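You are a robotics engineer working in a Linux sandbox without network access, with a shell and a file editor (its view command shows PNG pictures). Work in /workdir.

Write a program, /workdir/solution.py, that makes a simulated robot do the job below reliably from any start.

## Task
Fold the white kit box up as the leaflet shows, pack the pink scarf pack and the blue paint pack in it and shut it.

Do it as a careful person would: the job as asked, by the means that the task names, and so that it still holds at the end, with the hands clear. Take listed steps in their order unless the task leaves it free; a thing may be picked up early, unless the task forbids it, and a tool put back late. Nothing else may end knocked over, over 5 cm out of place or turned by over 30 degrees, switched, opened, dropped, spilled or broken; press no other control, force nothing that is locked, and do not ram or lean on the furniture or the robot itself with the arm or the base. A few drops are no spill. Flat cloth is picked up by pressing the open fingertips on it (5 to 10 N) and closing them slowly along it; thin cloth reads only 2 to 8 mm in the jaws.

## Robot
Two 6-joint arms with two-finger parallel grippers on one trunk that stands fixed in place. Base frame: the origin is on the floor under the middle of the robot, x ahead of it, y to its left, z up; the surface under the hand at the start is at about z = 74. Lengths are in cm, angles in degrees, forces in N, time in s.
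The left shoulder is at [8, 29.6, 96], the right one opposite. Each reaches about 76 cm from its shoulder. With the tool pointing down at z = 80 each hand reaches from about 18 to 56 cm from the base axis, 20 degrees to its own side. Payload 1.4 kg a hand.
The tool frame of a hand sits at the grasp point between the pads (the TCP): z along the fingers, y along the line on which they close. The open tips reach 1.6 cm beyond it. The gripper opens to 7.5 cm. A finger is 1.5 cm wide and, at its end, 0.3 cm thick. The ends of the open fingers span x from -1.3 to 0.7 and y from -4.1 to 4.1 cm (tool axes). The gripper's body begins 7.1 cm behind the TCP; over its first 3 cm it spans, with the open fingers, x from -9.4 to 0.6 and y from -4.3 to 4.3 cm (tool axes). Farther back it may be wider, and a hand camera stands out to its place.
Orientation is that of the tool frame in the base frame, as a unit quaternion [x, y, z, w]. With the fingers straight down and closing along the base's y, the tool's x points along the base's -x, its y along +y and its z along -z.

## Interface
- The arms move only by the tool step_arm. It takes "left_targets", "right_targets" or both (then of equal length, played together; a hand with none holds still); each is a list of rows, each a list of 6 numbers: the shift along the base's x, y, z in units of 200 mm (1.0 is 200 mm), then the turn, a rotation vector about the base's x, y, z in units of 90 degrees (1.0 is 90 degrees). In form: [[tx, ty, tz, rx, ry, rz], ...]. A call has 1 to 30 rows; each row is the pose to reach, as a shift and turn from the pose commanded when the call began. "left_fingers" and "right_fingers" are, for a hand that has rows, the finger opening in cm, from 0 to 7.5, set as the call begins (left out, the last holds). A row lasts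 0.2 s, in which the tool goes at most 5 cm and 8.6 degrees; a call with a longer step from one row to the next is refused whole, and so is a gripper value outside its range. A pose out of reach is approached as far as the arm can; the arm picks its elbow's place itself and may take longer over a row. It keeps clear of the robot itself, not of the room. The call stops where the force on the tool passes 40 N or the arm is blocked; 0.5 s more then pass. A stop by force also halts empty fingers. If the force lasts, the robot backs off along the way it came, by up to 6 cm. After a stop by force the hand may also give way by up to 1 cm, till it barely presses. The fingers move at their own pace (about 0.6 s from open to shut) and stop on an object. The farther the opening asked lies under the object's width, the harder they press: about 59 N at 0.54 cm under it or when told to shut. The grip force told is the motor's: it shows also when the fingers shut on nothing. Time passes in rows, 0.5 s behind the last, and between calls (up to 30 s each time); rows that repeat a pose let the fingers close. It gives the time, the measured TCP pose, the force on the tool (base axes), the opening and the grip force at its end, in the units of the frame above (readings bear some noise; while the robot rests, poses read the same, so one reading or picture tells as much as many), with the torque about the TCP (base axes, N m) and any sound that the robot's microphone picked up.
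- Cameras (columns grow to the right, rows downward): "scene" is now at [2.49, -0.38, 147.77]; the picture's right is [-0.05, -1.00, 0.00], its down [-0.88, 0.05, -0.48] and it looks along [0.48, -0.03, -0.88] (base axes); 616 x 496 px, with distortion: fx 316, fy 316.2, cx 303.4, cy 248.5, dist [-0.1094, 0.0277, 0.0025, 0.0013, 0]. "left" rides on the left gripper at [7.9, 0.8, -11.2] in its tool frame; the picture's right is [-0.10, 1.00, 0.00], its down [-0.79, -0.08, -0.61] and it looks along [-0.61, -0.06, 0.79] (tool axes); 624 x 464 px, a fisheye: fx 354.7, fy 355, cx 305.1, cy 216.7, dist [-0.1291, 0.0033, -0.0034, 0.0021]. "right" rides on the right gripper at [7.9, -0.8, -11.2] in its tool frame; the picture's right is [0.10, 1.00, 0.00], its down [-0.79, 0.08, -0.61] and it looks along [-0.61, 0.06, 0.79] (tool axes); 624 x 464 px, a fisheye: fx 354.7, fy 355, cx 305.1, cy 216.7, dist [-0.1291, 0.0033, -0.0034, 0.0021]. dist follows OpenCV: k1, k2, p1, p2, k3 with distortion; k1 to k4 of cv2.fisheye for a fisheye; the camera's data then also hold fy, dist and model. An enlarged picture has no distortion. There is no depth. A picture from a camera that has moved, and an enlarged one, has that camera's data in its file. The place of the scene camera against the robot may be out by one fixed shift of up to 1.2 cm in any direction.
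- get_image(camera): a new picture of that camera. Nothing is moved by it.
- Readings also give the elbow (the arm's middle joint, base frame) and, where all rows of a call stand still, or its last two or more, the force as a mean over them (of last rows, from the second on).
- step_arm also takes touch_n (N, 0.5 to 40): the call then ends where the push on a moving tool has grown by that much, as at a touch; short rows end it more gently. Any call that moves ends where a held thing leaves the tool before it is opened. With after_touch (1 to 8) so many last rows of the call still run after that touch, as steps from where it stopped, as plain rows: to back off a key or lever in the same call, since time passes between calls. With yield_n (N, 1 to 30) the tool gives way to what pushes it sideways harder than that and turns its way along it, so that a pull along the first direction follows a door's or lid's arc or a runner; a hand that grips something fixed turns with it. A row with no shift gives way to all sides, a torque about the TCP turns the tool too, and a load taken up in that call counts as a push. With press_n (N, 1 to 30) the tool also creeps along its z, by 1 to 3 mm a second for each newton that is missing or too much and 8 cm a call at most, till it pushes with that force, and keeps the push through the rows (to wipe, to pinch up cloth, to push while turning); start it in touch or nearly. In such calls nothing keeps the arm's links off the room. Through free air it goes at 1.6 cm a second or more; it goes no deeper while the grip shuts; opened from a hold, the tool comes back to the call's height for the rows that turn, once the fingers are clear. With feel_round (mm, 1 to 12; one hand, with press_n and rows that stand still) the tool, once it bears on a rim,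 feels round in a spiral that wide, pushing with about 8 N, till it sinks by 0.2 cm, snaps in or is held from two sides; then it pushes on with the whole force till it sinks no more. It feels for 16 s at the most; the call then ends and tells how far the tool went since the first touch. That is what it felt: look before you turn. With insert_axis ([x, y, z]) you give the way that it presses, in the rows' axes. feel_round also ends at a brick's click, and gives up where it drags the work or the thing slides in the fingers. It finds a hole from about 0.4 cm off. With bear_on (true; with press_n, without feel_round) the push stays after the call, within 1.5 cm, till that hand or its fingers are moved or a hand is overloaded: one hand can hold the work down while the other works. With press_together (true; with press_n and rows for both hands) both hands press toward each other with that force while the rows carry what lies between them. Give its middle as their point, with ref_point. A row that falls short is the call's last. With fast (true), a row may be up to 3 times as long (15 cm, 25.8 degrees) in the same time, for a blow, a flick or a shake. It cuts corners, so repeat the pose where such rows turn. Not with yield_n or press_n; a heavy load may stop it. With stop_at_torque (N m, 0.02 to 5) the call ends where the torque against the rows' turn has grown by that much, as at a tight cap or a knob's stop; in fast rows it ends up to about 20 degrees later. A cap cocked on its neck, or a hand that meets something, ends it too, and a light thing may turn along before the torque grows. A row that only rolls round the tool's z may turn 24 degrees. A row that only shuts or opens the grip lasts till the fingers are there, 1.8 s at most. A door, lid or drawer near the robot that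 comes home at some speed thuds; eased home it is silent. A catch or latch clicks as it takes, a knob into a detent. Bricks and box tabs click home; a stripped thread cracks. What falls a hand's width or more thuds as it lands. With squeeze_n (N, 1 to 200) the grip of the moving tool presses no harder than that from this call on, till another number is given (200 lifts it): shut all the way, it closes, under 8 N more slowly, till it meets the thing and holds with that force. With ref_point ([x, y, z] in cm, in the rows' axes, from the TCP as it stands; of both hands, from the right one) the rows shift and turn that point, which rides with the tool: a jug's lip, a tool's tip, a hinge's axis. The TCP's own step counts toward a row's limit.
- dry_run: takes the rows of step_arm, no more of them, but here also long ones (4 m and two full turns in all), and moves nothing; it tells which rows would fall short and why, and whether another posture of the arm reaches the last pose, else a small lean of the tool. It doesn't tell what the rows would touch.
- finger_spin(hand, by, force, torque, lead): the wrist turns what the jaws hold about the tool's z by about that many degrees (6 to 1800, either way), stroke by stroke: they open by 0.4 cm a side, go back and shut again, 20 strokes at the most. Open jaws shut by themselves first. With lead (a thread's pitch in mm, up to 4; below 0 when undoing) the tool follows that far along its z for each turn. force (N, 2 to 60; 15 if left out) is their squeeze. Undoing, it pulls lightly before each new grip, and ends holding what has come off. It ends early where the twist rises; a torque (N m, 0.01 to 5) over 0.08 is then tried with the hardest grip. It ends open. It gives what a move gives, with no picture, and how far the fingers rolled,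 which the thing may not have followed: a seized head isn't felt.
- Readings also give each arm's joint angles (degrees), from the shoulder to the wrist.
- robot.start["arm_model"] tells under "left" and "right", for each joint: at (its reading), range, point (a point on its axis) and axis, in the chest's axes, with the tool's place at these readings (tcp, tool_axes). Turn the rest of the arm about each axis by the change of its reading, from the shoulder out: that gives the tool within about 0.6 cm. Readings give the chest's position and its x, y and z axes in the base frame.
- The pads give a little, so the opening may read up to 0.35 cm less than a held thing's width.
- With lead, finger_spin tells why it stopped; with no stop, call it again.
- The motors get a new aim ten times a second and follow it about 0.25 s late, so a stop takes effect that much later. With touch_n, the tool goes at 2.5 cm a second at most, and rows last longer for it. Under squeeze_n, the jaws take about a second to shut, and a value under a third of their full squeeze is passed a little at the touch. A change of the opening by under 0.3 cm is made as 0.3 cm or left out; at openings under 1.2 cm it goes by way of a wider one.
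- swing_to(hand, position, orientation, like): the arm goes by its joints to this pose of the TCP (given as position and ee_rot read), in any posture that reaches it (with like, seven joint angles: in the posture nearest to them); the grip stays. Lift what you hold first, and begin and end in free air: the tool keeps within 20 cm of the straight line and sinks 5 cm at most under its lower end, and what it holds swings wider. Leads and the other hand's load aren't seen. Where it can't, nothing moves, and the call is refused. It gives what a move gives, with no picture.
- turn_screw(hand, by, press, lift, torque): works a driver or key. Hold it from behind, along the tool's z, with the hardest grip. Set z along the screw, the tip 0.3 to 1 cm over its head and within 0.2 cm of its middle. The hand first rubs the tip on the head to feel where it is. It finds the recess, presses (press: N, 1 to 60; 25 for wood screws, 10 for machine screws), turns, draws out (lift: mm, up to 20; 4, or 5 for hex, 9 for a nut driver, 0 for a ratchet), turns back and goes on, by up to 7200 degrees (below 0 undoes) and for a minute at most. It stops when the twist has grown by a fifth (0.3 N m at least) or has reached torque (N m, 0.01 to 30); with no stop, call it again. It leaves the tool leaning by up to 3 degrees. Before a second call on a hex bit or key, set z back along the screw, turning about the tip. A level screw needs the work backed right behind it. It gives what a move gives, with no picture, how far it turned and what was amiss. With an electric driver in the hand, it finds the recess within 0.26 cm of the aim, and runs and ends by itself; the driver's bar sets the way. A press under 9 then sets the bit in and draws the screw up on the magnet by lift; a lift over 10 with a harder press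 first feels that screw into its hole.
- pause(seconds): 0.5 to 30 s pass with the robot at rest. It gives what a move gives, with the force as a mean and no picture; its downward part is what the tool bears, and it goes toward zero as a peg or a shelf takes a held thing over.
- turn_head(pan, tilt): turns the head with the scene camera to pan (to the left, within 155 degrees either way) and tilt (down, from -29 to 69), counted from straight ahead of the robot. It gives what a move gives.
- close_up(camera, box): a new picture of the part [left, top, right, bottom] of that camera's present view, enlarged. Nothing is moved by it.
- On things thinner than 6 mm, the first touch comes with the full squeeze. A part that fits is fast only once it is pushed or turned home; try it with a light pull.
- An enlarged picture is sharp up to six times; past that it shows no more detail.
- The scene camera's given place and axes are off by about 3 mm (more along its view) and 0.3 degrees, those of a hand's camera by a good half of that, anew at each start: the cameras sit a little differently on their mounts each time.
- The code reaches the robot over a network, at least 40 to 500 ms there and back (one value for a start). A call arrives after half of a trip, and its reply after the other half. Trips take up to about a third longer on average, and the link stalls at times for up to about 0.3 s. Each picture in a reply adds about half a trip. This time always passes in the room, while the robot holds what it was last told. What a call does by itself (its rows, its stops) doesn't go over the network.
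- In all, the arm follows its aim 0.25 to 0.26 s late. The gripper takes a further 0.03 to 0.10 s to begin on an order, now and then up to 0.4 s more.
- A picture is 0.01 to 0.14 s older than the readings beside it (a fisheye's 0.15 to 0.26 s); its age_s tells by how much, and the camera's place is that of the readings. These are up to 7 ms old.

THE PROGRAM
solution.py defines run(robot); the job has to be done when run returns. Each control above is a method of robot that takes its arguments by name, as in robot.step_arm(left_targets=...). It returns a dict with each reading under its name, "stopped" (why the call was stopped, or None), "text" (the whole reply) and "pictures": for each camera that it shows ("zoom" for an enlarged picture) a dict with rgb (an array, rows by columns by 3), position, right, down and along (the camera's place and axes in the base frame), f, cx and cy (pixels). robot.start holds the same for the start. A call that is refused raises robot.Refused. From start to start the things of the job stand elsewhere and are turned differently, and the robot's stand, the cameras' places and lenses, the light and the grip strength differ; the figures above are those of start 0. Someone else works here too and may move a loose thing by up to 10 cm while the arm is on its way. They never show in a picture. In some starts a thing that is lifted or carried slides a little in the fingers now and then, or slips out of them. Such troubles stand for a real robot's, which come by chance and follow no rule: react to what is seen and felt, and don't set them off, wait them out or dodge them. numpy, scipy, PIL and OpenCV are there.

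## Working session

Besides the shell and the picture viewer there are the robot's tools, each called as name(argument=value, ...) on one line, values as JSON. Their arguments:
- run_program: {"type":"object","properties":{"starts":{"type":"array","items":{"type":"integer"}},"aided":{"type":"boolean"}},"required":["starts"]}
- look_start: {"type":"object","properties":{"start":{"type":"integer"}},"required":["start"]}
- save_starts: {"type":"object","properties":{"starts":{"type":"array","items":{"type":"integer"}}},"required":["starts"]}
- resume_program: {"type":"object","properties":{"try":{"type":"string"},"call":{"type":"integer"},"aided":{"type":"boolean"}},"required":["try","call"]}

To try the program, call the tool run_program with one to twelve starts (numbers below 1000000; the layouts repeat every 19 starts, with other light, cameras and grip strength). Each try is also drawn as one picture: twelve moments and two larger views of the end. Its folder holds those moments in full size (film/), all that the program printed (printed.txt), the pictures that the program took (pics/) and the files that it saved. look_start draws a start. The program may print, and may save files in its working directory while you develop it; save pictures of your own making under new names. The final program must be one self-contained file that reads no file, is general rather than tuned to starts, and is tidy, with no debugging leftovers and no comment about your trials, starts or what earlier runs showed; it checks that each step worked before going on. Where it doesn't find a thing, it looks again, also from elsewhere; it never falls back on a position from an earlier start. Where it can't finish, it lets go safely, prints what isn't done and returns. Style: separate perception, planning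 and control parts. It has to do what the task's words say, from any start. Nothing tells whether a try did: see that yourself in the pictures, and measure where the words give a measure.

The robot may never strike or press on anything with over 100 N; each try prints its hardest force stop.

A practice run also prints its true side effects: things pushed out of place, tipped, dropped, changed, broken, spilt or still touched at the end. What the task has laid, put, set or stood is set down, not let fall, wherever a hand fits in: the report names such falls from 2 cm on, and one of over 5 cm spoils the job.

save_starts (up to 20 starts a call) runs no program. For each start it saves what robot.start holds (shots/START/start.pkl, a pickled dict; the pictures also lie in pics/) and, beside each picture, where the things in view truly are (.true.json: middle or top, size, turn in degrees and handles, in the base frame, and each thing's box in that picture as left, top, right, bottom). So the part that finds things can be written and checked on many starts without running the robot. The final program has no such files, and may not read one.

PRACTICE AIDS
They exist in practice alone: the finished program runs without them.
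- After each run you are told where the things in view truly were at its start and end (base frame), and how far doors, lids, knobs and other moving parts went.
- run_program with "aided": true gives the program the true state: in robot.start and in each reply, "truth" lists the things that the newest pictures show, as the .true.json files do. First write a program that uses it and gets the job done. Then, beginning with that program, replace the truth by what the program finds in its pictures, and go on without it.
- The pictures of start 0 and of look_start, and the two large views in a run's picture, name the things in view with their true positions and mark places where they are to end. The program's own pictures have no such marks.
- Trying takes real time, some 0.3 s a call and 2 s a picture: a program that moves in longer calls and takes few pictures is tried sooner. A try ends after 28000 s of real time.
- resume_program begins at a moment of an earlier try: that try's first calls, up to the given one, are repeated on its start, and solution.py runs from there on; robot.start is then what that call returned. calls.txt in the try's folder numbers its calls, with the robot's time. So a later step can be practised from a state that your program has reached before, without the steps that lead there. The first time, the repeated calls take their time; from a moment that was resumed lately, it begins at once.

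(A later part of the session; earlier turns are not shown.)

resume_program(try="070_start16", call=346, aided=true)

```text
start 16: the program ran to its end; ended at 798 s after 83 calls; force stops 0; side effects: none; picture: runs/074_start16/film.png
truly, at the start (base frame, cm): white kit box middle [40.0, -0.3, 74.1], turned 141.0 degrees; pink scarf pack middle [65.1, -1.8, 75.0], turned 87.0 degrees; white kit box inside top [39.9, -0.4, 74.3], turned 141.0 degrees; blue paint pack middle [65.9, 16.3, 74.9], turned -165.0 degrees; white kit box back wall middle [33.3, -8.7, 74.1], turned to -0.0 degrees (shut 90.0, open 0.0); white kit box right front ear middle [38.0, 15.1, 74.1], turned to -0.0 degrees (shut 90.0, open 0.0); white kit box lid middle [26.9, -16.6, 74.1], turned to 0.0 degrees (shut 90.0, open 0.0); white kit box right back ear middle [24.6, -1.6, 74.1], turned to 0.0 degrees (shut 90.0, open 0.0); white kit box right side middle [31.2, 6.7, 74.1], turned to 0.0 degrees (shut 90.0, open 0.0); white kit box left back ear middle [42.0, -15.7, 74.1], turned to 0.0 degrees (shut 90.0, open 0.0); white kit box right lid wing middle [18.7, -10.5, 74.1], turned to 0.0 degrees (shut 90.0, open 0.0); white kit box left lid wing middle [34.6, -23.3, 74.1], turned to 0.0 degrees (shut 90.0, open 0.0); white kit box front wall middle [46.7, 8.0, 74.1], turned to -0.0 degrees (shut 90.0, open 0.0); white kit box wall top middle [48.5, 10.3, 74.1], turned to -0.0 degrees (shut 90.0, open 0.0); white kit box inner wall middle [50.3, 12.5, 74.1], turned to -0.0 degrees (shut 90.0, open 0.0); white kit box lid flap middle [20.8, -24.2, 74.1], turned to 0.0 degrees (shut 90.0, open 0.0)
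truly, at the end (base frame, cm): white kit box middle [39.4, 5.6, 74.1], turned 151.0 degrees; pink scarf pack middle [65.1, -1.8, 75.0], turned 87.0 degrees; white kit box inside top [39.3, 5.5, 74.3], turned 151.0 degrees; blue paint pack middle [65.9, 16.3, 74.9], turned -165.0 degrees; kit box leaflet middle [49.0, -30.0, 87.3], turned -132.0 degrees; white kit box lid flap middle [24.6, -21.3, 74.2], turned to 0.5 degrees (shut 90.0, open 0.0); white kit box left lid wing middle [38.1, -17.9, 74.2], turned to 0.2 degrees (shut 90.0, open 0.0); white kit box right front ear middle [38.0, 15.4, 76.9], turned to 88.4 degrees (shut 90.0, open 0.0); white kit box wall top middle [44.8, 15.5, 78.5], turned to 35.4 degrees (shut 90.0, open 0.0); white kit box inner wall middle [43.7, 13.5, 79.7], turned to 73.6 degrees (shut 90.0, open 0.0); white kit box lid middle [29.3, -12.7, 74.2], turned to -0.1 degrees (shut 90.0, open 0.0); white kit box right side middle [31.6, 9.9, 76.7], turned to 86.7 degrees (shut 90.0, open 0.0); white kit box front wall middle [44.0, 14.2, 76.2], turned to 52.2 degrees (shut 90.0, open 0.0); white kit box right lid wing middle [20.2, -8.1, 74.2], turned to 0.5 degrees (shut 90.0, open 0.0); white kit box left front ear middle [48.3, 9.8, 76.8], turned to 88.2 degrees (shut 90.0, open 0.0); white kit box left back ear middle [40.7, -4.1, 76.8], turned to 88.2 degrees (shut 90.0, open 0.0)
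truly, parts that move: white kit box back wall turns from 90 (shut) to 0 (open) degrees: -0 at the start, -0 to 0.2 on the way, 0 at the end; white kit box right front ear turns from 90 (shut) to 0 (open) degrees: -0 at the start, -0 to 90.1 on the way, 88.4 at the end; white kit box lid turns from 90 (shut) to 0 (open) degrees: 0 at the start, -0.1 to 0 on the way, -0.1 at the end; white kit box right back ear turns from 90 (shut) to 0 (open) degrees: 0 at the start, 0 to 87.7 on the way, 87.6 at the end; white kit box right side turns from 90 (shut) to 0 (open) degrees: 0 at the start, 0 to 89.2 on the way, 86.7 at the end; white kit box left back ear turns from 90 (shut) to 0 (open) degrees: 0 at the start, 0 to 88.4 on the way, 88.2 at the end; white kit box right lid wing turns from 90 (shut) to 0 (open) degrees: 0 at the start, 0 to 0.6 on the way, 0.5 at the end; white kit box left lid wing turns from 90 (shut) to 0 (open) degrees: 0 at the start, 0 to 0.2 on the way, 0.2 at the end
up, crease
```

```bash
cd /workdir; python3 tools/lg.py 074_start16; grep -v "^\[" runs/074_start16/log.txt | cut -c6-130 | sed -n '10,75p'
```

```text
== 074_start16
=> @(40 6 61) WT=8 IW=17/10 RS=87 RFE=88 RBE=88 LS=88 LFE=88 LBE=88
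347 raise front wall L e24 c0 f1 p0 | hold (-3 -2) e30 c9 !STOP[357] the held thing left the tool; t => FW=37 WT=14/10 IW=34
370 roll front wall over L e13 c0 f1 p0 | hold (-3 5) e19 c10 !reach[row 1: the arm would meet the other] !! out of reach => FW=52 WT=33 IW=74
399 roll front wall over L e24 c6 f1 p0 | hold (-3 5) e19 c10 !reach[row 1: the arm would meet the other] !! out of reach => WT=35 !! dev stop. Not done: roll the front wall over, pack the pink scarf pac
 [355] l (12.3 1.7 0.0)(18.9 1.7 -0.1) F (-1 4 3) box (0.2 0.2 0.1) -0 
 [356] l (13.6 1.6 0.1)(18.1 1.6 0.0) F (2 -7 6) box (0.2 0.2 0.1) -0 IW=15 WT=6
57] STOP stopped in row 2 (left hand): the held thing left the tool; the comman
 [357] l (13.8 1.6 3.9)w0.21 F (0 -2 0) box (0.1 0.2 0.2) -0 FW=3 IW=61 WT=23
 [358] l (13.8 1.6 3.9)w0.21 F (0 0 0) box (0.1 0.2 0.1) -0 
 [359] r (-2.4 -2.1 0.6)w0.00 F (-0 1 0) box (0.1 0.2 0.1) -0 
 [360] r (-3.2 -2.0 0.1)w0.00 F (2 -0 10) box (0.1 0.2 0.1) -0 
 [361] l (13.5 1.6 3.5)w0.21 F (1 -2 3) box (0.1 0.2 0.1) -0 FW=-0 IW=66
 [362] l (9.2 1.6 8.7)w0.21 F (4 -8 0) box (-0.0 0.1 0.1) 1 FW=67 IW=23 WT=9
 [364] l (11.0 1.7 7.8)w0.18 F (0 -1 0) box (-0.1 0.2 0.1) 1 FW=51 IW=35
 [365] l (9.0 1.7 7.6)(13.0 1.7 8.0) F (0 0 0) box (-0.1 0.2 0.1) 1 FW=39 WT=10
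 [366] l (8.9 1.9 11.1)(12.9 1.8 11.5) F (-1 3 -2) box (-0.1 0.2 0.1) 1 FW=37
 [367] l (21.3 24.3 22.5)(24.8 26.2 22.5) F (-4 2 -2) box (-0.1 0.2 0.1) 1 
 [368] r (-3.2 -1.8 7.9)w0.00 F (-2 1 -2) box (-0.1 0.2 0.1) 1 
 [369] r (-43.7 -11.1 22.5)w0.00 F (0 -5 2) box (-0.1 0.2 0.1) 1 
 [371] r (-3.2 5.0 8.3)w0.00 F (-2 0 -0) box (0.1 0.2 0.1) 0 
 [373] r (-2.9 4.9 0.2)w0.00 F (-1 0 2) box (0.1 0.2 0.1) 0 
 [374] r (-3.2 4.9 -0.1)w0.00 F (3 -0 10) box (0.1 0.2 0.1) 0 
 [375] l (14.1 2.0 11.1)(19.8 2.0 9.2) F (-4 11 -1) box (0.1 0.2 0.1) 0 
 [376] l (13.1 2.0 6.9)(18.8 2.0 5.1) F (2 -5 -2) box (0.1 0.2 0.1) 0 
 [377] l (4.7 1.9 4.5)(10.6 1.9 4.5) F (0 2 5) box (0.1 0.2 0.1) 0 FW=90 IW=86 LFE=90 RFE=90 WT=26
 [378] l (4.8 1.9 3.9)(9.2 1.9 4.0) F (-0 -5 3) box (0.1 0.2 0.1) 0 IW=97
 [379] l (5.3 1.9 3.6)(9.2 1.9 3.6) F (-1 2 3) box (0.1 0.2 0.1) 0 FW=88 IW=104
 [380] l (5.6 1.9 3.1)(9.2 1.9 3.1) F (-1 0 4) box (0.1 0.2 0.1) 0 IW=114
 [381] l (6.0 1.9 2.6)(9.1 1.9 2.6) F (-3 0 3) box (0.2 0.1 0.1) 0 FW=90 IW=125
 [382] l (6.3 1.9 2.5)(8.3 1.9 2.4) F (-0 8 2) box (0.2 0.1 0.1) 0 IW=130
 [383] l (6.8 1.9 2.5)(8.2 1.9 2.5) F (-0 1 1) box (0.2 0.1 0.1) 0 IW=128 WT=38
 [384] l (7.3 1.9 2.5)(8.2 1.9 2.5) F (-0 -1 0) box (0.2 0.1 0.1) 0 IW=124 RS=88 WT=54
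 [385] l (7.3 1.9 2.3)(8.2 1.9 2.3) F (-1 4 10) box (0.2 0.1 0.1) 0 IW=122 WT=57
 [386] l (7.1 1.9 2.3)(8.1 1.9 2.4) F (4 2 11) box (0.2 0.1 0.1) 0 IW=120 WT=59
 [387] l (7.1 1.9 2.1)(8.4 1.9 2.4) F (5 1 11) box (0.2 0.1 0.1) 0 
88] !! left hand out of reach, approached as far as the arm can: row 1 (row 1: the arm would meet the other
 [388] l (7.1 1.9 2.0)(8.5 1.9 2.5) F (5 1 11) box (0.2 0.1 0.1) 0 
 [389] l (7.2 1.9 2.2)(8.6 1.9 2.6) F (1 1 1) box (0.2 0.1 0.1) 0 
INT roll the front wall over: out of reach; looking again
 [390] l (7.2 1.9 2.2)(8.6 1.9 2.6) F (1 -2 -0) box (0.1 0.1 0.1) 0 
 [391] l (5.8 1.9 1.9)(9.5 1.9 2.9) F (1 1 -0) box (0.1 0.1 0.1) 0 IW=109 WT=48
 [392] l (5.1 1.9 3.8)(9.0 1.9 3.7) F (-3 6 1) box (0.1 0.1 0.1) 0 FW=82 IW=89 WT=39
 [393] l (5.3 2.0 11.5)(9.2 2.0 11.4) F (-0 8 -2) box (0.1 0.1 0.1) 0 FW=52 IW=74 LFE=88 RFE=88 RS=87 WT=33
 [394] l (21.9 24.3 22.4)(25.3 26.1 22.4) F (1 -2 -1) box (0.1 0.1 0.1) 0 
 [395] r (-2.9 4.9 0.2)w0.00 F (-1 1 0) box (0.1 0.1 0.1) 0 
 [396] r (-3.0 4.8 1.8)w0.00 F (-7 1 2) box (0.1 0.1 0.1) 0 
 [397] r (-3.1 4.8 9.6)w0.00 F (8 -3 -1) box (0.1 0.1 0.1) 0 
 [398] r (-43.6 -11.0 22.4)w0.00 F (2 -2 1) box (0.1 0.1 0.1) 0 
 [400] r (-3.0 5.1 8.4)w0.00 F (-0 -0 1) box (0.1 0.1 0.1) 0 
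 [402] r (-2.8 5.1 0.2)w0.00 F (-3 1 3) box (0.1 0.1 0.1) 0 
 [403] r (-3.3 5.1 -0.1)w0.00 F (-0 0 11) box (0.1 0.1 0.1) 0 
 [404] l (5.0 2.0 9.7)(12.0 2.0 7.2) F (-0 4 2) box (0.1 0.1 0.1) 0 
 [405] l (5.0 1.7 5.9)(12.0 1.7 3.4) F (0 -1 1) box (0.1 0.1 0.1) 0 
 [406] l (1.2 1.8 6.7)(8.1 1.8 4.1) F (3 4 1) box (0.1 0.1 0.1) 0 FW=86
 [407] l (4.2 1.8 5.6)(8.4 1.8 4.1) F (1 4 -0) box (0.1 0.0 0.1) -1 FW=83
 [408] l (4.9 1.7 3.6)(9.0 1.7 3.6) F (-1 -3 3) box (0.1 0.0 0.1) -1 IW=91 RS=88 WT=38
 [409] l (5.0 1.7 3.3)(8.9 1.7 3.3) F (-1 -0 2) box (0.1 0.0 0.1) -1 IW=95
 [410] l (5.5 1.7 2.7)(9.0 1.7 2.7) F (-2 -0 3) box (0.1 0.0 0.1) -1 FW=86 IW=104 WT=40
 [411] l (6.1 1.8 2.1)(9.2 1.8 2.2) F (-3 1 2) box (0.1 0.1 0.1) -1 FW=88 IW=112 WT=44
 [412] l (6.9 1.7 1.9)(8.1 1.7 1.9) F (1 -8 1) box (0.1 0.1 0.1) -1 FW=90 IW=124 LFE=90 WT=49
 [413] l (7.3 1.8 1.9)(8.1 1.8 1.9) F (-0 1 -0) box (0.1 0.1 0.1) -1 IW=122 RFE=90 WT=57
 [414] l (7.3 1.8 1.9)(8.1 1.8 1.9) F (-1 -0 -0) box (0.1 0.1 0.1) -1 
 [415] l (7.2 1.8 1.8)(8.1 1.8 1.8) F (-0 -1 11) box (0.1 0.1 0.1) -1 
 [416] l (7.1 1.8 1.7)(8.0 1.8 1.8) F (6 1 12) box (0.1 0.1 0.1) -1 IW=119 WT=60
 [417] l (7.0 1.8 1.5)(8.4 1.8 1.9) F (6 -2 11) box (0.1 0.0 0.1) -1 IW=116 WT=64
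18] !! left hand out of reach, approached as far as the arm can: row 1 (row 1: the arm would meet the other
 [418] l (7.0 1.8 1.5)(8.5 1.8 1.9) F (7 3 11) box (0.1 0.0 0.1) -1 
 [419] l (7.1 1.8 1.7)(8.5 1.8 2.0) F (3 -3 0) box (0.1 0.0 0.1) -1 IW=119 WT=61
INT roll the front wall over: out of reach; looking again
 [420] l (7.1 1.8 1.7)(8.5 1.8 2.0) F (2 -3 1) box (0.1 0.0 0.2) -1 
```

```bash
cd /workdir; python3 tools/lg.py 070_start16 t 302; head -52 runs/032_start16/printed.txt | tail -8 | cut -c1-200; grep -n "IW=\|WT=" runs/032_start16/printed.txt | head -8 | cut -c1-200; grep -rn "lift the inner" runs/*/log.txt | cut -c1-100
```

```text
[302] 164s > lift the inner wall left e17 c5 flip=1 pitch=5 at=(13.9 1.8) 
 [303] l (12.1 2.0 7.3)(19.5 1.9 7.3) F (-2 8 0) box (0.1 0.2 0.2) 0 
 [305] l (12.1 1.7 1.5)(19.4 1.7 1.4) F (0 -2 2) box (0.1 0.2 0.2) 0 
 [306] l (12.1 1.7 0.4)(19.5 1.6 0.4) F (1 -0 1) box (0.1 0.2 0.2) 0 
 [307] l (11.9 1.9 -0.1)(19.3 1.9 -0.3) F (2 -2 16) box (0.1 0.2 0.2) 0 
 [308] l (12.3 1.9 -0.1)(18.7 1.9 -0.3) F (3 1 15) box (0.4 0.2 0.2) -1 
 [309] l (12.5 1.8 -0.1)(15.6 1.8 3.2) F (0 -2 9) box (-0.1 0.2 0.2) 0 IW=10 WT=8
 [310] l (12.2 2.0 0.4)(14.0 1.9 2.3) F (1 -0 -0) box (-0.2 0.1 0.2) 0 
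 [311] l (12.1 1.8 0.5)(17.0 1.8 6.0) F (-1 -1 -1) box (-0.2 0.1 0.2) 0 
 [312] l (11.0 1.8 7.3)(18.4 1.7 7.2) F (-2 9 0) box (-0.2 0.1 0.2) 0 
 [313] l (19.3 23.3 22.4)(25.8 26.8 22.4) F (-1 1 -3) box (-0.2 0.1 0.2) 0 
[314] 171s =: at (39.4 5.7 61.6) err (0.0 -0.2 -0.4) WT=7/8 IW=17/10
[72] up l (5.0 2.1 5.5)(11.1 2.1 5.5) F (-1 1 -1) box (-0.1 0.1 0.2) -0  FW=4 IW=15 WT=94
[73] 180 l (5.0 2.1 5.0)(11.1 2.1 5.1) F (-1 0 -2) box (-0.1 0.1 0.2) -0  FW=1 IW=16 WT=98
[74] 225 l (6.2 2.0 2.8)(12.2 2.0 3.0) F (-0 0 -3) box (-0.1 0.1 0.2) -0  
[75] 235 l (7.3 2.0 2.7)(11.1 2.0 2.9) F (-2 0 -1) box (-0.1 0.1 0.2) -0  FW=3 IW=18 LFE=72 LS=82 RFE=72 WT=108
[76] 250 l (8.4 2.1 2.4)(10.6 2.1 2.6) F (-3 0 -1) box (-0.1 0.2 0.2) -0  LFE=81 RFE=81 RS=83 WT=118
[77] shut l (9.5 2.1 3.0)(10.6 2.1 3.1) F (-4 0 -5) box (-0.1 0.2 0.2) -0  FW=-0 IW=13 LFE=73 RFE=73 WT=114
[79] done l (7.2 2.1 8.3)(10.1 2.1 8.3) F (-1 0 2) box (-0.2 0.2 0.2) -0  IW=11 LFE=66 RFE=66 WT=77
[83]  l (31.0 27.4 22.0)(33.3 29.3 22.0) F (-0 -0 1) box (-0.2 0.2 0.2) -0  WT=67
16:[41] rolled l (12.2 2.0 0.1)(14.3 2.1 2.2) F (2 -0 -14) box (-0.7 -0.1 0.2) 0  IW=6 WT=15
19:[47] rolled l (12.1 2.2 0.1)(15.6 2.2 3.8) F (1 -0 -15) box (0.2 0.0 0.2) -0  IW=22 WT=58
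20:[49] done l (10.8 2.1 6.7)(18.2 2.1 6.7) F (-0 0 1) box (-0.1 0.0 0.2) -0  IW=6 WT=25
21:[52] seat l (13.1 2.0 0.2)(17.4 2.0 0.1) F (0 0 -8) box (-0.2 -0.0 0.2) -0  IW=10
22:[53] pinch l (13.3 1.8 2.3)w0.21 F (0 0 1) box (-0.0 -0.4 0.1) -0  FW=4 IW=26 LBE=81 LFE=66 RBE=81 RFE=66 WT=59
23:[54] rolled l (11.1 1.9 2.1)w0.21 F (1 -0 -0) box (-0.5 -0.2 0.1) 1  FW=7 LFE=83 RFE=83 WT=110
24:[56] back l (11.6 2.0 2.1)w0.21 F (0 0 -0) box (-0.7 -0.1 0.2) -0  FW=3 IW=19 LFE=67 RFE=67 WT=103
26:[60] up l (11.4 2.0 3.7)w0.21 F (-0 0 1) box (-0.7 -0.2 0.8) -0 4 BW=2 LFE=66 L=1 WT=99
runs/062_start16/log.txt:41:   PRINT Stopped: dev stop. Not done: fold the right side up, lift the l
runs/063_start13/log.txt:468:[565] 889s > lift the inner wall right e24 c2 flip=1 pitch=0 at=(13.9 1
runs/063_start13/log.txt:478:[575] 900s > lift the inner wall right e23 c2 flip=1 pitch=0 at=(13.9 1
runs/063_start13/log.txt:488:[585] 910s > lift the inner wall right e23 c2 flip=1 pitch=0 at=(13.9 1
runs/063_start13/log.txt:498:[595] 921s > lift the inner wall right e23 c2 flip=1 pitch=0 at=(13.9 1
runs/063_start13/log.txt:533:   PRINT Stopped: could not fold the right side up. Not done: fold the 
runs/063_start16/log.txt:204:   PRINT Stopped: could not fold the left front ear in. Not done: fold 
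runs/064_start16/log.txt:261:   PRINT Stopped: could not fold the left back ear in. Not done: fold t
runs/065_start16/log.txt:75:[284] 129s > lift the inner wall left e30 c2 flip=1 pitch=0 at=(13.9 1.8
runs/065_start16/log.txt:79:   PRINT lift the inner wall: stopped in row 7 (left hand): the force on
runs/065_start16/log.txt:85:[293] 135s > lift the inner wall left e30 c8 flip=1 pitch=0 at=(13.9 1.8
runs/066_start13/log.txt:217:   PRINT Stopped: could not fold the right side in. Not done: fold the 
runs/066_start16/log.txt:203:   PRINT Stopped: could not fold the right side in. Not done: fold the 
runs/067_start16/log.txt:35:   PRINT Stopped: dev stop. Not done: lift the left side, fold the left 
runs/068_start16/log.txt:69:   PRINT Stopped: the box was lost from sight. Not done: lift the left s
runs/069_start16/log.txt:50:   PRINT Stopped: the box was lost from sight. Not done: fold the right 
runs/070_start16/log.txt:123:[302] 164s > lift the inner wall left e17 c5 flip=1 pitch=5 at=(13.9 1.
```

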